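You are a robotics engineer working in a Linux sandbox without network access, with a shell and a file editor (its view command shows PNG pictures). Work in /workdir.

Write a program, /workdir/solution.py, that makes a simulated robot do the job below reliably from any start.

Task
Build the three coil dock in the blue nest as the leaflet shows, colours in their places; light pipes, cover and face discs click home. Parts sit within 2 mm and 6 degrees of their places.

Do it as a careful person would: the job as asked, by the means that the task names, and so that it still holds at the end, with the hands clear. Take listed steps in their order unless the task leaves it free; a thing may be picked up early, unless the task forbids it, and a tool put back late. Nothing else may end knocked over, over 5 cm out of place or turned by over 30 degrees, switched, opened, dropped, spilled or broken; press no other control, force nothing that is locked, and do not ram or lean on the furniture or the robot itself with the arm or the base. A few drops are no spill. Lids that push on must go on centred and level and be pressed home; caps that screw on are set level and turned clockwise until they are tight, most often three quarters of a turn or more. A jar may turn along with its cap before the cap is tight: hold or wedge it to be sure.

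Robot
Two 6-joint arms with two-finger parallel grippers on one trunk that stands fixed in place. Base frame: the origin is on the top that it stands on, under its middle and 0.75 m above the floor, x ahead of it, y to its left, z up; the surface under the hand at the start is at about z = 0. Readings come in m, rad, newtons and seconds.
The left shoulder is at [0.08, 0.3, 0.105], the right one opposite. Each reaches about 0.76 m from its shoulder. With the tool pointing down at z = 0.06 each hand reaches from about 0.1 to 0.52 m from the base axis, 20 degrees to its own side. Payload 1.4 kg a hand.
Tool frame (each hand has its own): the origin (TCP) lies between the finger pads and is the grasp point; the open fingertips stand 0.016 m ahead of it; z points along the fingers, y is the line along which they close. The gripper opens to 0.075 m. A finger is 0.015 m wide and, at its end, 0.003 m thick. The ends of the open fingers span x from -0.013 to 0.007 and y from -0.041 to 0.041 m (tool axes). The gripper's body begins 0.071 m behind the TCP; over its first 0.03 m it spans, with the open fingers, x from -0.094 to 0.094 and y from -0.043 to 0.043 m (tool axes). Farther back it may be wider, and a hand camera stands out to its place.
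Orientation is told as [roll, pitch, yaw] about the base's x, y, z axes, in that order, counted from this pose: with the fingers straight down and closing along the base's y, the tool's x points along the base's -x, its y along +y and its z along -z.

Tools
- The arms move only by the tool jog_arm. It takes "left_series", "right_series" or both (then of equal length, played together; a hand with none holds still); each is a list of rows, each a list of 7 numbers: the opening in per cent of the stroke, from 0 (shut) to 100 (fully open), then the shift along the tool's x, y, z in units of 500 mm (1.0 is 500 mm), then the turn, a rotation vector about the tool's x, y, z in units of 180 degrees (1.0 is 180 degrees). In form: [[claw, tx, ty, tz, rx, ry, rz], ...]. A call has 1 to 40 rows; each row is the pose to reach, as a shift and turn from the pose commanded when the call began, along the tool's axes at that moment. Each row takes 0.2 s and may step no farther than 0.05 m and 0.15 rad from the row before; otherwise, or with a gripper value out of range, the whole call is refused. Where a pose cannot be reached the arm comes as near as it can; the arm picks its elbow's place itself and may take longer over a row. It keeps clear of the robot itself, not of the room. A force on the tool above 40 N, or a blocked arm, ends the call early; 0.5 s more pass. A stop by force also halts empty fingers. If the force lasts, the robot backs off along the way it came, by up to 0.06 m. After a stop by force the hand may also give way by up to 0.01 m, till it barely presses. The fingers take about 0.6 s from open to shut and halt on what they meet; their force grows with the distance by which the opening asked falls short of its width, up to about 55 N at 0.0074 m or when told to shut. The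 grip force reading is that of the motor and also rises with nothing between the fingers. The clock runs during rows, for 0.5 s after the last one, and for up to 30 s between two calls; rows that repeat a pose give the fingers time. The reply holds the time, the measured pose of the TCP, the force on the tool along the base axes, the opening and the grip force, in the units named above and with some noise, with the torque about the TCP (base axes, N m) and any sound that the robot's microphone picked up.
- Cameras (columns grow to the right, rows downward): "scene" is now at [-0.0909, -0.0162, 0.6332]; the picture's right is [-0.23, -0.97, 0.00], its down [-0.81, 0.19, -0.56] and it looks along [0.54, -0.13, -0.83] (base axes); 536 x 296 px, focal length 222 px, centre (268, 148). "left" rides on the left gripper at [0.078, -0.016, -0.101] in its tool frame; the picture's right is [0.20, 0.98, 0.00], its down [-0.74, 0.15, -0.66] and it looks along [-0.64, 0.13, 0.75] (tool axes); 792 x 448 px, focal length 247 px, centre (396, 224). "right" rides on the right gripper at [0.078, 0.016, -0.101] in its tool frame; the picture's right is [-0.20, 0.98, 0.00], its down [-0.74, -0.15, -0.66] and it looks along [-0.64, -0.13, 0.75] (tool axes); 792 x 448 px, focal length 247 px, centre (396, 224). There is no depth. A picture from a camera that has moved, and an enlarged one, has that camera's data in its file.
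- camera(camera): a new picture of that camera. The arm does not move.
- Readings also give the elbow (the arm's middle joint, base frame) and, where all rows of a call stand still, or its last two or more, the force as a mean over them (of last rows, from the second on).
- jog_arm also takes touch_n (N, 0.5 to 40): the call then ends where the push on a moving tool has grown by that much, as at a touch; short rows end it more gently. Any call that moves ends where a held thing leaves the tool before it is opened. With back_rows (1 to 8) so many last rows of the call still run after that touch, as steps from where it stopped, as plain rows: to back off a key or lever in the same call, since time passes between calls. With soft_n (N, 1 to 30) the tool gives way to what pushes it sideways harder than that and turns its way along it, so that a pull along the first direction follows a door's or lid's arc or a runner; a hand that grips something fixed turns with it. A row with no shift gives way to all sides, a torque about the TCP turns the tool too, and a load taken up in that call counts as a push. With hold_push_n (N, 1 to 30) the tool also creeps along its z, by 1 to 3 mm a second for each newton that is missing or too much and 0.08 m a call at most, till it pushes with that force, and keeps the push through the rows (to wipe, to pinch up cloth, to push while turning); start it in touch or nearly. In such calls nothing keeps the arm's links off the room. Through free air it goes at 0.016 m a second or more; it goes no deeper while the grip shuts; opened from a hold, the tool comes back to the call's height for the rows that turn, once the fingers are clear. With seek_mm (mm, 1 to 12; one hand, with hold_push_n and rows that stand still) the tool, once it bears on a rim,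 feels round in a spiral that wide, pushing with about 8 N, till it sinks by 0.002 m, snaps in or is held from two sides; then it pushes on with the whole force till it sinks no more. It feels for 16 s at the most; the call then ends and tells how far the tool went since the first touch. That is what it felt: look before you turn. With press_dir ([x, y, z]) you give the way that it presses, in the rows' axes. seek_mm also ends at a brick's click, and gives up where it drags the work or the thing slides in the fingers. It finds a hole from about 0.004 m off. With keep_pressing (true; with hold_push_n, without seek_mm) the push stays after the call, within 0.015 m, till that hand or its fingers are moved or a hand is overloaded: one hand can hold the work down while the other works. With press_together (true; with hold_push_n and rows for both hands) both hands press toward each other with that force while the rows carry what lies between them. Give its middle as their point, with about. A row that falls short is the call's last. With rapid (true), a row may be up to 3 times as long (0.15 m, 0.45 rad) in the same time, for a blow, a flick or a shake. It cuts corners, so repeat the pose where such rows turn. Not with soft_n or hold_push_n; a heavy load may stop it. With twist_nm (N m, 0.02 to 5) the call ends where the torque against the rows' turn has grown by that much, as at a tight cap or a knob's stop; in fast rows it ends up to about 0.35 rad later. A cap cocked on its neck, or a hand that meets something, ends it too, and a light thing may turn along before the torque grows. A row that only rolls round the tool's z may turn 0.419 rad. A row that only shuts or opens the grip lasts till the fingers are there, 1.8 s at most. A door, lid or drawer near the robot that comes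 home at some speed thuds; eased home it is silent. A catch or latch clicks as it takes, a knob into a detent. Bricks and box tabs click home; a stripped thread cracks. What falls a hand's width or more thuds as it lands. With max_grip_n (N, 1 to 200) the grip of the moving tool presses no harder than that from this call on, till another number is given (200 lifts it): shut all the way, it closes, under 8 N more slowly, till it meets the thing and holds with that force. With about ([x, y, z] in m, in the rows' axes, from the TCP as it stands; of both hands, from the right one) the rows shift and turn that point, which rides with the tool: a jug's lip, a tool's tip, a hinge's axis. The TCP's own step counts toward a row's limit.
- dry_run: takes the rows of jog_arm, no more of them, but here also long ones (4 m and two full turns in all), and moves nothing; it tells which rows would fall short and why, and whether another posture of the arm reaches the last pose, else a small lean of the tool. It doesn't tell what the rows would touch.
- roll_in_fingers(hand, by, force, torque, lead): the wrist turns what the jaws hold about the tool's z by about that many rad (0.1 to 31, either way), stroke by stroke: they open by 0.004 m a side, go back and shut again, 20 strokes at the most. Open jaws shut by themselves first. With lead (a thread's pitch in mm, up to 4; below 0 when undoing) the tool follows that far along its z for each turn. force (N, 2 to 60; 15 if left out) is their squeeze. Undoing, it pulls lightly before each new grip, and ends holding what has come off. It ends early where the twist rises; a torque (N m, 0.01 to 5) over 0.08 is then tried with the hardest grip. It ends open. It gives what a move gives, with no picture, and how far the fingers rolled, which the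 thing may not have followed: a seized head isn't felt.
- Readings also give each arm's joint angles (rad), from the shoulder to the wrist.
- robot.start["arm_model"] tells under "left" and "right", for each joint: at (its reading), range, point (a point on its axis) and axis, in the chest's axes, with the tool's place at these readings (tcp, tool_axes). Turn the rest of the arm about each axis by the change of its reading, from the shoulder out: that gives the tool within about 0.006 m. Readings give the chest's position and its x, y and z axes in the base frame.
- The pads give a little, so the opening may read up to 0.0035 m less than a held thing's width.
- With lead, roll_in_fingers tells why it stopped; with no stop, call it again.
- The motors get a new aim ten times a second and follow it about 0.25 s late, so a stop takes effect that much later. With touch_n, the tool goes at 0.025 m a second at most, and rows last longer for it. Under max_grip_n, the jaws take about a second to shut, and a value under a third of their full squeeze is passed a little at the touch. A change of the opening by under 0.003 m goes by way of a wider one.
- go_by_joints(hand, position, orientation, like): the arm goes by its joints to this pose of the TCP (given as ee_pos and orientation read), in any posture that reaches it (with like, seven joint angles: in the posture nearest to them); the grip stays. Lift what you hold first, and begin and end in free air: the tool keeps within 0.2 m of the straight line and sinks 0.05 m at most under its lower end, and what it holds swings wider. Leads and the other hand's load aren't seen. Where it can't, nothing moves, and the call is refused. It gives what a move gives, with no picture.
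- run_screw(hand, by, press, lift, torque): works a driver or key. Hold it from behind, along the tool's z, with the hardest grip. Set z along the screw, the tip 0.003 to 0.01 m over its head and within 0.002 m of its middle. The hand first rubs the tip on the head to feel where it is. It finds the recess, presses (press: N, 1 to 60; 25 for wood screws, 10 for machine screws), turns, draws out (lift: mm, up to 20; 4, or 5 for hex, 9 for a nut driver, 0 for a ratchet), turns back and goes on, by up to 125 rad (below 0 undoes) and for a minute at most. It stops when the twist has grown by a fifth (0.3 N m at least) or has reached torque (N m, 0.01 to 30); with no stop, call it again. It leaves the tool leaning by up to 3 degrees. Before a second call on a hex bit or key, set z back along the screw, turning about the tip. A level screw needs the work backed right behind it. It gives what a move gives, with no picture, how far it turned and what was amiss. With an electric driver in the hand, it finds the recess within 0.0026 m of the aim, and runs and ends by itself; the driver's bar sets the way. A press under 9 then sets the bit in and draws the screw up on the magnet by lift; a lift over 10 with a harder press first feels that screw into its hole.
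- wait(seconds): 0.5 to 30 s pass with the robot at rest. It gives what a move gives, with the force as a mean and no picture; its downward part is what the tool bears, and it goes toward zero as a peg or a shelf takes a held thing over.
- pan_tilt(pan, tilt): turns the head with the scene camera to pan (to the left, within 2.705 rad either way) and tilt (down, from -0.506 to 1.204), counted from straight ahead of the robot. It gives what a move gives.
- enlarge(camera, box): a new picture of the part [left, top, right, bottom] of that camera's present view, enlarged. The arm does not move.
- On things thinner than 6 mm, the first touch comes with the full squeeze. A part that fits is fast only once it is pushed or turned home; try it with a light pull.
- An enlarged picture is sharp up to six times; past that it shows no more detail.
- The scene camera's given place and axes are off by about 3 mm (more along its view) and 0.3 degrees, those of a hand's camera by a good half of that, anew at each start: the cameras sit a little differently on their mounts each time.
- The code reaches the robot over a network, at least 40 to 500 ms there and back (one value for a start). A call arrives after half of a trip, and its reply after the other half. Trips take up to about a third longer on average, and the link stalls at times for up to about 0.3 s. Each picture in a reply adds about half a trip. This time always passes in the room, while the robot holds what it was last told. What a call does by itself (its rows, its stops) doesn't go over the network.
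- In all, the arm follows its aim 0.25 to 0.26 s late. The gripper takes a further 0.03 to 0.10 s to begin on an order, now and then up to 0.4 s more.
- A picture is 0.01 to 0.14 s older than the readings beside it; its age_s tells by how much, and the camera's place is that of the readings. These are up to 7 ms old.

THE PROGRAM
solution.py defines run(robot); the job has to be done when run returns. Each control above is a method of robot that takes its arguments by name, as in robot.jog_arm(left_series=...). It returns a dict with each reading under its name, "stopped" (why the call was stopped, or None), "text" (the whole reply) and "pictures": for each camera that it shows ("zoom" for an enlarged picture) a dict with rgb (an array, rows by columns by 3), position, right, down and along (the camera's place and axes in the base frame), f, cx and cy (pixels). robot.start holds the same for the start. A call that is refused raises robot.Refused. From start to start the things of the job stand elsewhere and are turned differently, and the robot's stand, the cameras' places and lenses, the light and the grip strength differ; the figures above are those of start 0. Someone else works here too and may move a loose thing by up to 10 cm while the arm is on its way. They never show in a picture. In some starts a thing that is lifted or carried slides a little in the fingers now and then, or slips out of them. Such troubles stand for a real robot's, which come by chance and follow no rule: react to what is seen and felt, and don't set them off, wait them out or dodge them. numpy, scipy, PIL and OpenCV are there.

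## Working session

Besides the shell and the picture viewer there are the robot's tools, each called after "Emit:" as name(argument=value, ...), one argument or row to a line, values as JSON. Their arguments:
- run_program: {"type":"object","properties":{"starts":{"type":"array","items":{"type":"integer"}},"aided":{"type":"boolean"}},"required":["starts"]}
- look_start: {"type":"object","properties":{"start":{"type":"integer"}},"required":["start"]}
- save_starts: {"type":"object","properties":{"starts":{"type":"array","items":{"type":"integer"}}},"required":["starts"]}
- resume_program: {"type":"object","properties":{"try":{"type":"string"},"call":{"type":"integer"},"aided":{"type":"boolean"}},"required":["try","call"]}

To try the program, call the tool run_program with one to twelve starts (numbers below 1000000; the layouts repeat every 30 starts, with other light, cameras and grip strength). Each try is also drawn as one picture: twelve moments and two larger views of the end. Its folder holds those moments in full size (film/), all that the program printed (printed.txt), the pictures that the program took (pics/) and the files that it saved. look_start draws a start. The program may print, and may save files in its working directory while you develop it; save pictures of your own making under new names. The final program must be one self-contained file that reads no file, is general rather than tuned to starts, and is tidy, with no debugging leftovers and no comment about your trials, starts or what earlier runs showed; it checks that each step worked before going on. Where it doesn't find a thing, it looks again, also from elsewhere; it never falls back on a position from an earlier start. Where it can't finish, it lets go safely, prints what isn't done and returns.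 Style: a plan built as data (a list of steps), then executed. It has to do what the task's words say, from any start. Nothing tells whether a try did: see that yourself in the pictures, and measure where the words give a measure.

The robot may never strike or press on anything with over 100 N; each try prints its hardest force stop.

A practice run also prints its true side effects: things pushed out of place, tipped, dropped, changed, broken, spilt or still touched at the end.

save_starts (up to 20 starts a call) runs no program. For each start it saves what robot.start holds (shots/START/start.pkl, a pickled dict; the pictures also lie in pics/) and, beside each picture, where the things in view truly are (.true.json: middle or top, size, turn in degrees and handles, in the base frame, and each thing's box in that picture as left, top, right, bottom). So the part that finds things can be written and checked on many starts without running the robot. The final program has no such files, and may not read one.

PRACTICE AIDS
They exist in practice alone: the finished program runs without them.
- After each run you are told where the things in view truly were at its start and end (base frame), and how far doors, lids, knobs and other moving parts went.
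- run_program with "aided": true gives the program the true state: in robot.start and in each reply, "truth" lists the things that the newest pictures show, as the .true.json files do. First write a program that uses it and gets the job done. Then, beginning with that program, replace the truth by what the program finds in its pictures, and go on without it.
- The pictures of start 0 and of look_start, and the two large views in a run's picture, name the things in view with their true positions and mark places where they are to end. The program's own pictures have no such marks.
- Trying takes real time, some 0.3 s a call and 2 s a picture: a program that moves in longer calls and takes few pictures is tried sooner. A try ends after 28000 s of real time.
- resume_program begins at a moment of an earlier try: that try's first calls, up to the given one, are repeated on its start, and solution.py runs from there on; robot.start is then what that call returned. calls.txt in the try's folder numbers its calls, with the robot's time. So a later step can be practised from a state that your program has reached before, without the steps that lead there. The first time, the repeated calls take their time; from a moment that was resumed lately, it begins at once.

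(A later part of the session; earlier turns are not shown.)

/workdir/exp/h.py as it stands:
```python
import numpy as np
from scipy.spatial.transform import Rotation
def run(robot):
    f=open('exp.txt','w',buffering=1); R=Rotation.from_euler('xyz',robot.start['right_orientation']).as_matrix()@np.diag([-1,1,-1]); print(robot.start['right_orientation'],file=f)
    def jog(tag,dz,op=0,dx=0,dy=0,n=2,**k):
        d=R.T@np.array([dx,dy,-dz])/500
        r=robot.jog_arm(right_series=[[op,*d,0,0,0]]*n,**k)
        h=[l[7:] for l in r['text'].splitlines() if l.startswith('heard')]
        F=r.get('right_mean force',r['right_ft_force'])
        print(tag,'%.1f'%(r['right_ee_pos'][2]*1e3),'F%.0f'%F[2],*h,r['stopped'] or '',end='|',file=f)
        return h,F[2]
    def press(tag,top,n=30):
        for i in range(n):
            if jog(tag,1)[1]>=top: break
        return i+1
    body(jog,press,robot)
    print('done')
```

```bash
cd /workdir && wc -l src/*.py && cat build.sh
```

```text
   109 src/00_head.py
   182 src/10_shape.py
   183 src/20_fit.py
   108 src/22_chart.py
   173 src/25_parts.py
   147 src/27_plan.py
    59 src/30_arm.py
    72 src/40_belief.py
   252 src/50_robot.py
   281 src/60_room.py
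   286 src/70_scene.py
   393 src/80_work.py
  2245 total
#!/bin/bash
# build.sh [hook ...]  -> solution.py
cd /workdir; cat src/*.py > solution.py; for h in "$@"; do cat hooks/$h.py >> solution.py; done; python -m py_compile solution.py && wc -l solution.py
```

```bash
cd /workdir && cat src/00_head.py src/10_shape.py src/20_fit.py
```

```text
"""Builds the three coil dock in the blue nest, in the order of its leaflet.

The head camera maps the bench. Every grasp and every placing is then aimed with the hand's own
camera, by fitting the known outline of the part, and of what it goes on, to enlarged pictures.
Lengths are in metres, except in the drawings of the parts, which are in millimetres.
"""
import itertools
from collections import Counter, namedtuple
from contextlib import suppress
from dataclasses import dataclass
from functools import lru_cache

import cv2
import numpy as np
from scipy import ndimage
from scipy.spatial import ConvexHull
from scipy.spatial.transform import Rotation

MM = 1e-3
DEG = np.pi / 180
UP = np.array([0.0, 0.0, 1.0])


class Trouble(Exception):
    """A step did not work out as it should."""


# ---------------------------------------------------------------- poses

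def turn(vector):
    return cv2.Rodrigues(np.asarray(vector, float))[0]


def turn_x(angle):
    return turn([angle, 0, 0])


def turn_y(angle):
    return turn([0, angle, 0])


def turn_z(angle):
    return turn([0, 0, angle])


def turn_vector(rotation):
    return Rotation.from_matrix(rotation).as_rotvec()


def pose(rotation=None, position=(0, 0, 0)):
    out = np.eye(4)
    out[:3, 3] = position
    if rotation is not None:
        out[:3, :3] = rotation
    return out


def inverse(a):
    return pose(a[:3, :3].T, -a[:3, :3].T @ a[:3, 3])


def apply(a, points):
    return np.asarray(points) @ a[:3, :3].T + a[:3, 3]


def moved(a, step):
    """Pose a after a turn step[:3] and a shift step[3:], both in its own axes."""
    return a @ pose(turn(step[:3]), step[3:])


def step_between(a, b):
    d = inverse(a) @ b
    return np.r_[turn_vector(d[:3, :3]), d[:3, 3]]


def shifted(a, shift):
    return pose(a[:3, :3], a[:3, 3] + shift)


def drawn_back(tool, distance):
    """The tool's pose so far straight up, or back along itself if it leans far."""
    return shifted(tool, distance * (UP if -tool[2, 2] > np.cos(26 * DEG) else -tool[:3, 2]))


def level(x, y, z=0.0, yaw=0.0):
    return pose(turn_z(yaw), (x, y, z))


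def yaw_of(a):
    return np.arctan2(a[1, 0], a[0, 0])


def angle_between(u, v):
    return np.arctan2(np.linalg.norm(np.cross(u, v)), np.dot(u, v))


def wrapped(angle, period=2 * np.pi):
    return (angle + period / 2) % period - period / 2


def skew(v):
    return np.array([[0, -v[2], v[1]], [v[2], 0, -v[0]], [-v[1], v[0], 0]])


def carry_steps(a):
    """Matrix that takes a small step of frame X to the same motion as a step of frame X @ a."""
    back = a[:3, :3].T
    return np.block([[back, np.zeros((3, 3))], [-back @ skew(a[:3, 3]), back]])



# ---------------------------------------------------------------- outlines of things

BRIGHT = np.array([0.58, 0.58, 0.58])
DARK = -BRIGHT
PALE = np.array([0.95, -0.3, -0.1])
ORANGE = np.array([0.95, 0.15, -0.3])
BLUE = np.array([0.0, -0.55, 0.85])
GREEN = np.array([-0.3, 0.85, -0.5])
ANY = np.zeros(3)
ALWAYS, INSIDE, OUTSIDE = 0, 1, -1


class Drum(namedtuple("Drum", "middle radius bottom top bore", defaults=[0.0])):
    """An upright cylinder, perhaps with a bore of that radius."""

    def shifted(self, shift):
        return self._replace(middle=self.middle + shift[:2], bottom=self.bottom + shift[2],
                             top=self.top + shift[2])

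    def distances(self, points):
        aside = np.linalg.norm(points[:, :2] - self.middle, axis=1) - self.radius
        return np.maximum(aside, np.maximum(self.bottom - points[:, 2], points[:, 2] - self.top))

    def stops(self, points, rays, grow):
        offset, flat = points[:, :2] - self.middle, (rays[:, :2] ** 2).sum(1)
        middle = -(offset * rays[:, :2]).sum(1) / flat
        square = middle ** 2 - ((offset ** 2).sum(1) - (self.radius + grow) ** 2) / flat
        half = np.sqrt(np.maximum(square, 0))
        ends = np.sort((np.array([self.bottom - grow, self.top + grow]) - points[:, 2:]) / rays[:, 2:])
        enter, leave = np.maximum(middle - half, ends[:, 0]), np.minimum(middle + half, ends[:, 1])
        stopped = enter.clip(0) < leave.clip(0, 1)
        return stopped & ~self.passes(points, rays, grow) if self.bore else stopped

    def passes(self, points, rays, grow):
        """Which rays leave by the bore without meeting its wall."""
        ends = [points + rays * ((z - points[:, 2:]) / rays[:, 2:]).clip(0) for z in (self.bottom, self.top)]
        return np.all([np.linalg.norm(end[:, :2] - self.middle, axis=1) < self.bore - grow
                       for end in ends], axis=0)


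class Hull(namedtuple("Hull", "planes holes")):
    """A convex solid, with the bores of drums as the holes through it."""

    def shifted(self, shift):
        normals = self.planes[:, :3]
        return Hull(np.c_[normals, self.planes[:, 3] - normals @ shift],
                    [hole.shifted(shift) for hole in self.holes])

    def distances(self, points):
        return (points @ self.planes[:, :3].T + self.planes[:, 3]).max(1)

    def stops(self, points, rays, grow):
        rate = rays @ self.planes[:, :3].T
        crossing = (grow - self.planes[:, 3] - points @ self.planes[:, :3].T) / rate
        stopped = (np.where(rate < 0, crossing, 0).max(1, initial=0)
                   < np.where(rate > 0, crossing, 1).min(1, initial=1))
        for hole in self.holes:
            stopped &= ~hole.passes(points, rays, grow)
        return stopped


def circle(radius, z, count=12, x=0.0, y=0.0):
    angle = np.arange(count) * 2 * np.pi / count
    return np.c_[x + radius * np.cos(angle), y + radius * np.sin(angle), np.full(count, z)]


def lattice(*axes):
    return np.array(list(itertools.product(*axes)), float)


class Shape:
    """Edges of a thing, and the solids that can hide edges. Drawn in millimetres.

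    An edge's tint is the colour by which its inner side differs from its outer side. Some edges
    show only to an eye that is INSIDE or OUTSIDE of them.
    """

    def __init__(self):
        self.edges, self.shafts, self.solids = [], [], []
        self.bounds = np.zeros((0, 3))

    def _enclose(self, corners):
        corners = np.vstack([self.bounds, corners])
        self.bounds = np.array([corners.min(0), corners.max(0)])

    def _edge(self, points, tangents, inward, tint, shows):
        parts = np.broadcast_arrays(points * MM, tangents, inward, tint)
        self.edges.append(np.c_[np.hstack(parts), np.full(len(points), shows)])

    def line(self, a, b, inward, tint=ANY, pitch=3.0, shows=ALWAYS):
        a, b = np.array(a, float), np.array(b, float)
        length = np.linalg.norm(b - a)
        count = max(2, int(length / pitch))
        share = (np.arange(count)[:, None] + 0.5) / count
        self._edge(a + share * (b - a), (b - a) / length, np.array(inward, float), tint, shows)

    def frame(self, x0, x1, y0, y1, z, tint=ANY, pitch=3.0, corner=0.5, shows=ALWAYS):
        for y, inward in ((y0, 1), (y1, -1)):
            self.line((x0 + corner, y, z), (x1 - corner, y, z), (0, inward, 0), tint, pitch, shows)
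        for x, inward in ((x0, 1), (x1, -1)):
            self.line((x, y0 + corner, z), (x, y1 - corner, z), (inward, 0, 0), tint, pitch, shows)

    def ring(self, x, y, z, radius, tint=ANY, count=24, shows=ALWAYS):
        out = circle(1, 0, count)
        self._edge((x, y, z) + radius * out, np.cross(UP, out), -out, tint, shows)

    def box(self, x0, x1, y0, y1, z0, z1, holes=()):
        """Holes are (x, radius) pairs on the middle line."""
        planes = np.c_[np.vstack([-np.eye(3), np.eye(3)]), np.array([x0, y0, z0, -x1, -y1, -z1]) * MM]
        self.solids.append(Hull(planes, [Drum(np.array([x, 0]) * MM, *np.array([bore, z0, z1, bore]) * MM)
                                         for x, bore in holes]))
        self._enclose(np.array([(x0, y0, z0), (x1, y1, z1)]) * MM)

    def hull(self, corners):
        self.solids.append(Hull(ConvexHull(np.array(corners) * MM).equations, []))
        self._enclose(np.array(corners) * MM)

    def drum(self, x, y, radius, z0, z1, bore=0.0):
        self.solids.append(Drum(np.array([x, y]) * MM, *np.array([radius, z0, z1, bore]) * MM))
        self._enclose(np.array([(x - radius, y - radius, z0), (x + radius, y + radius, z1)]) * MM)

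    def shaft(self, x, y, radius, z0, z1, tint=ANY, count=8):
        """An upright cylinder whose flanks are seen as edges."""
        self.drum(x, y, radius, z0, z1)
        self.shafts.append((self.solids[-1], tint, count))

    def add(self, other, x=0.0, z=0.0, edges=True):
        """Takes in another shape, set down at x and z (millimetres)."""
        shift = np.array([x, 0, z]) * MM
        self.solids += [solid.shifted(shift) for solid in other.solids]
        self._enclose(other.bounds + shift)
        if edges:
            self.edges += [edge + np.r_[shift, np.zeros(10)] for edge in other.edges]
            self.shafts += [(drum.shifted(shift), tint, count) for drum, tint, count in other.shafts]
        return self

    def corners(self, grow=0.0):
        return lattice(*(self.bounds + [[-grow], [grow]]).T)

    def span(self):
        return np.ptp(np.vstack(self.edges)[:, :3], axis=0).max()

    def distances(self, points):
        """How far the points lie outside the solids, at least."""
        return np.min([solid.distances(points) for solid in self.solids], axis=0)

    def samples(self, eye):
        """Rows of point, tangent, inward and tint, for the edges that show from the eye."""
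        rows = np.vstack(self.edges)
        rows = [rows[rows[:, 12] * ((eye - rows[:, :3]) * rows[:, 6:9]).sum(1) >= 0, :12]]
        for drum, tint, count in self.shafts:
            toward = eye[:2] - drum.middle
            if np.linalg.norm(toward) > 1.5 * drum.radius:
                spread = np.arccos(drum.radius / np.linalg.norm(toward))
                heights = np.linspace(drum.bottom, drum.top, 2 * count + 1)[1::2, None]
                for angle in np.arctan2(toward[1], toward[0]) + np.array([-spread, spread]):
                    out = np.array([np.cos(angle), np.sin(angle), 0])
                    points = np.r_[drum.middle, 0] + drum.radius * out + heights * UP
                    rows.append(np.hstack(np.broadcast_arrays(points, UP, -out, tint)))
        rows = np.vstack(rows)
        return rows[~self.hides(rows[:, :3], eye)]

    def hides(self, points, eye, grow=-0.2 * MM):
        """Which points have one of the solids between them and the eye."""
        rays = eye - points
        rays[np.abs(rays) < 1e-9] = 1e-9
        hidden = np.zeros(len(points), bool)
        for solid in self.solids:
            hidden |= solid.stops(points, rays, grow)
        return hidden


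class Balls(namedtuple("Balls", "rows")):
    """Balls (x, y, z, radius) that can hide points, as a shape can."""

    def hides(self, points, eye, grow=0.0):
        rays, offsets = eye - points, self.rows[:, None, :3] - points
        shares = ((offsets * rays).sum(2) / (rays ** 2).sum(1)).clip(0, 1)
        return (np.linalg.norm(offsets - shares[..., None] * rays, axis=2) < self.rows[:, 3:] + grow).any(0)


# ---------------------------------------------------------------- fitting outlines to pictures

class Picture:
    def __init__(self, data):
        self.rgb = np.asarray(data["rgb"])
        self.f, self.centre = data["f"], np.array([data["cx"], data["cy"]])
        self.size = np.array(self.rgb.shape[1::-1])
        axes = np.c_[data["right"], data["down"], data["along"]]
        self.pose = pose(Rotation.from_matrix(axes).as_matrix(), data["position"])

    def project(self, points):
        """Pixels of points given in the camera's frame."""
        return self.centre.astype(points.dtype) + self.f * points[..., :2] / np.maximum(points[..., 2:], 1e-3)

    def inside(self, pixels, margin=3):
        return ((pixels >= margin) & (pixels <= self.size - margin)).all(-1)

    @lru_cache(8)
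    def blurred(self, blur):
        image = self.rgb.astype(np.float32)
        return cv2.GaussianBlur(image, (0, 0), blur) if blur else image

    def colours(self, pixels, blur=0.0):
        grid = (pixels - 0.5).astype(np.float32)
        return cv2.remap(self.blurred(round(3 * blur) / 3), grid[..., 0], grid[..., 1], cv2.INTER_LINEAR,
                         borderMode=cv2.BORDER_REPLICATE)

    @lru_cache(6)
    def slopes(self, blur, shrink):
        """Colour gradients down and across a shrunk and blurred copy, evened out for brightness."""
        small = cv2.resize(self.rgb.astype(np.float32), None, fx=1 / shrink, fy=1 / shrink,
                           interpolation=cv2.INTER_AREA)
        smooth = cv2.GaussianBlur(small, (0, 0), blur / shrink)
        gain = 100 * max(1.0, 0.8 * blur) / shrink / (60 + smooth.mean(2, keepdims=True))
        return [slope * gain for slope in np.gradient(smooth, axis=(0, 1))]


Fit = namedtuple("Fit", "pose step information support count")


class Fitter:
    """Finds a shape's pose in the camera's frame from pictures taken from one place.

    Blinds are (shape, pose) pairs of other things that may stand in front of it.
    """

    def __init__(self, pictures, shape, blinds=()):
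        self.pictures = sorted(pictures, key=lambda picture: -picture.f)
        self.shape, self.blinds = shape, blinds

    def seen(self, where):
        """Per picture, the visible edge samples that no sharper picture shows."""
        rows = self.shape.samples(inverse(where)[:3, 3])
        points = apply(where, rows[:, :3])
        free = points[:, 2] > 0.03
        for shape, place in self.blinds:
            back = inverse(place)
            free &= ~shape.hides(apply(back, points), back[:3, 3], grow=0.7 * MM)
        for picture in self.pictures:
            mine = free & picture.inside(picture.project(points), 5)
            free &= ~mine
            if mine.any():
                yield picture, rows[mine]

    @staticmethod
    def outline(picture, rows, where):
        """Pixels, inward normals, and how far along these the pixels move per step of the pose."""
        points = apply(where, rows[:, :3])
        pixels = picture.project(points)
        along = picture.project(apply(where, rows[:, :3] + 1e-4 * rows[:, 3:6])) - pixels
        inward = picture.project(apply(where, rows[:, :3] + 1e-4 * rows[:, 6:9])) - pixels
        normals = along[:, ::-1] * (-1, 1) / (np.linalg.norm(along, axis=1, keepdims=True) + 1e-12)
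        normals *= np.where((normals * inward).sum(1, keepdims=True) < 0, -1, 1)
        depth = points[:, 2:]
        pull = np.c_[normals, -(normals * points[:, :2] / depth).sum(1)] * picture.f / depth
        pull = pull @ where[:3, :3]
        return pixels, normals, np.c_[np.cross(rows[:, :3], pull), pull]

    @staticmethod
    def strengths(picture, rows, pixels, normals, offsets, blur):
        """How much like the expected edge the picture is at the offsets along each normal."""
        tangents = normals[:, ::-1] * (-1, 1)
        lines = pixels[:, None] + offsets[None, :, None] * normals[:, None]
        spread = max(1.5, 1.5 * blur)
        grid = np.concatenate([lines + k * spread * tangents[:, None] for k in (-1, 0, 1)], 1)
        profile = picture.colours(grid, blur).reshape(len(rows), 3, len(offsets), 3).mean(1)
        rise = np.gradient(profile, offsets, axis=1) * max(1.0, 0.8 * blur)
        rise *= 100 / (60 + profile.mean(2, keepdims=True))
        return Fitter.likeness(rise, rows[:, None, 9:12]) * picture.inside(lines, 1)

    @staticmethod
    def likeness(rise, tint):
        """An edge of another tint than expected still counts, but for less."""
        size = np.sqrt(np.einsum("...c,...c", rise, rise))
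        return np.maximum(np.einsum("...c,...c", rise, tint), np.where(tint.any(-1), 0.15, 0.7) * size)

    def scores(self, where, steps, grain):
        """How well each of many trial steps away from a pose fits, judged at a grain (metres)."""
        score = np.zeros(len(steps))
        turns = where[:3, :3] @ Rotation.from_rotvec(steps[:, :3]).as_matrix()
        shifts = apply(where, steps[:, 3:])
        for picture, rows in self.seen(where):
            rows = rows[::1 + len(rows) // 160]
            _, normals, _ = self.outline(picture, rows, where)
            blur = max(0.8, 0.6 * grain * picture.f / np.linalg.norm(where[:3, 3]))
            blur = float(np.exp(np.round(4 * np.log(blur)) / 4))
            shrink = max(1, int(blur / 1.5))
            slope_v, slope_u = picture.slopes(blur, shrink)
            pixels = picture.project(rows[:, :3] @ turns.transpose(0, 2, 1) + shifts[:, None])
            last = np.array(slope_u.shape[1::-1]) - 1
            u, v = np.moveaxis(np.clip(pixels / shrink, 0, last).astype(int), -1, 0)
            rise = slope_u[v, u] * normals[:, :1] + slope_v[v, u] * normals[:, 1:]
            strength = self.likeness(rise, rows[:, 9:12])
            score += np.where(picture.inside(pixels, 0), strength / (strength + 5), 0.3).sum(1)
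        return score

    def doubt(self, where, spread):
        """How far the outline may lie from where it is expected, in metres."""
        squares = [np.einsum("ni,ij,nj->n", pull, spread, pull) / picture.f ** 2
                   for picture, rows in self.seen(where)
                   for pull in [self.outline(picture, rows, where)[2]]]
        return np.sqrt(np.hstack(squares).mean()) * np.linalg.norm(where[:3, 3]) if squares else 0.0

    def locate(self, guess, spread):
        """The best fit within the spread: trial poses are drawn, and the best ones followed up."""
        doubt, size = self.doubt(guess, spread), self.shape.span()
        draws = np.random.default_rng(0).standard_normal((3000, 6)) @ np.linalg.cholesky(spread).T
        starts, fine = [guess], max(0.7 * MM, 0.01 * size)
        if doubt > 0.7 * fine:
            grain = np.clip(doubt / 3, fine, 0.12 * size)
            order = np.argsort(-np.hstack([self.scores(guess, 1.3 * some, grain) for some in np.split(draws, 3)]))
            starts = [self.narrow(moved(guess, 1.3 * draws[k]), draws[:500] / doubt, grain, fine)
                      for k in order[:4]]
        fits = [self.refine(guess, spread, 1.2 * fine, start) for start in starts]
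        return max(fits, key=lambda fit: fit.support * np.sqrt(fit.count) * np.exp(
            -0.004 * fit.step @ np.linalg.solve(spread, fit.step)))

    def narrow(self, where, draws, grain, fine):
        """Climbs to the best fit near a pose, at an ever finer grain."""
        for width in np.geomspace(grain, fine, 2 + int(grain > 2 * fine)):
            steps = 1.2 * width * draws
            where = moved(where, steps[np.argsort(-self.scores(where, steps, width))[:4]].mean(0))
        return where

    def matches(self, where, reach):
        """Per picture: samples, their pull on the pose, offsets to the edges and trust in these."""
        for picture, rows in self.seen(where):
            pixels, normals, pull = self.outline(picture, rows, where)
            sigma = max(0.9, reach * picture.f / np.linalg.norm(where[:3, 3]))
            offsets = np.linspace(-1, 1, 25) * (2.5 * sigma + 2)
            strength = self.strengths(picture, rows, pixels, normals, offsets, 0.3 * sigma)
            before, here, after = strength[:, :-2], strength[:, 1:-1], strength[:, 2:]
            peak = (here > before) & (here >= after)
            bend = np.minimum(before - 2 * here + after, -1e-6)
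            places = offsets[1:-1] + peak * 0.5 * (before - after) / bend * (offsets[1] - offsets[0])
            odds = peak * here ** 2 / (here ** 2 + 25) * np.sqrt(here / 10 + 0.2)
            odds = odds * np.exp(-0.5 * (places / sigma) ** 2)
            total = odds.sum(1)
            miss = (odds * places).sum(1) / (total + 1e-9)
            yield picture, rows, pull, miss, total / (total + 0.1), sigma

    def refine(self, guess, spread, reach=1.5 * MM, start=None):
        """Draws the outline onto the edges. Spread is the guess's covariance, in its own axes."""
        prior = np.linalg.inv(spread)
        where = guess if start is None else start
        information, support, count = np.zeros((6, 6)), 0.0, 0
        for width in np.r_[np.geomspace(reach, 0.2 * MM, 7), 0.2 * MM, 0.2 * MM]:
            information, drive, found, count = np.zeros((6, 6)), np.zeros(6), 0.0, 0
            for picture, rows, pull, miss, trust, sigma in self.matches(where, width):
                weight = trust / (sigma + 0.5) ** 2
                information += (pull * weight[:, None]).T @ pull
                drive += pull.T @ (weight * miss)
                found, count = found + trust.sum(), count + len(rows)
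            share = min(1.0, 120 / max(count, 1))
            information, support = information * share, found / max(count, 1)
            drive = drive * share - prior @ step_between(guess, where)
            where = moved(where, np.linalg.solve(information + prior, drive))
        return Fit(where, step_between(guess, where), information, support, count)


def spread_of(tilt, yaw, across, height):
    return np.diag(np.square([tilt, tilt, yaw, across, across, height]))
```

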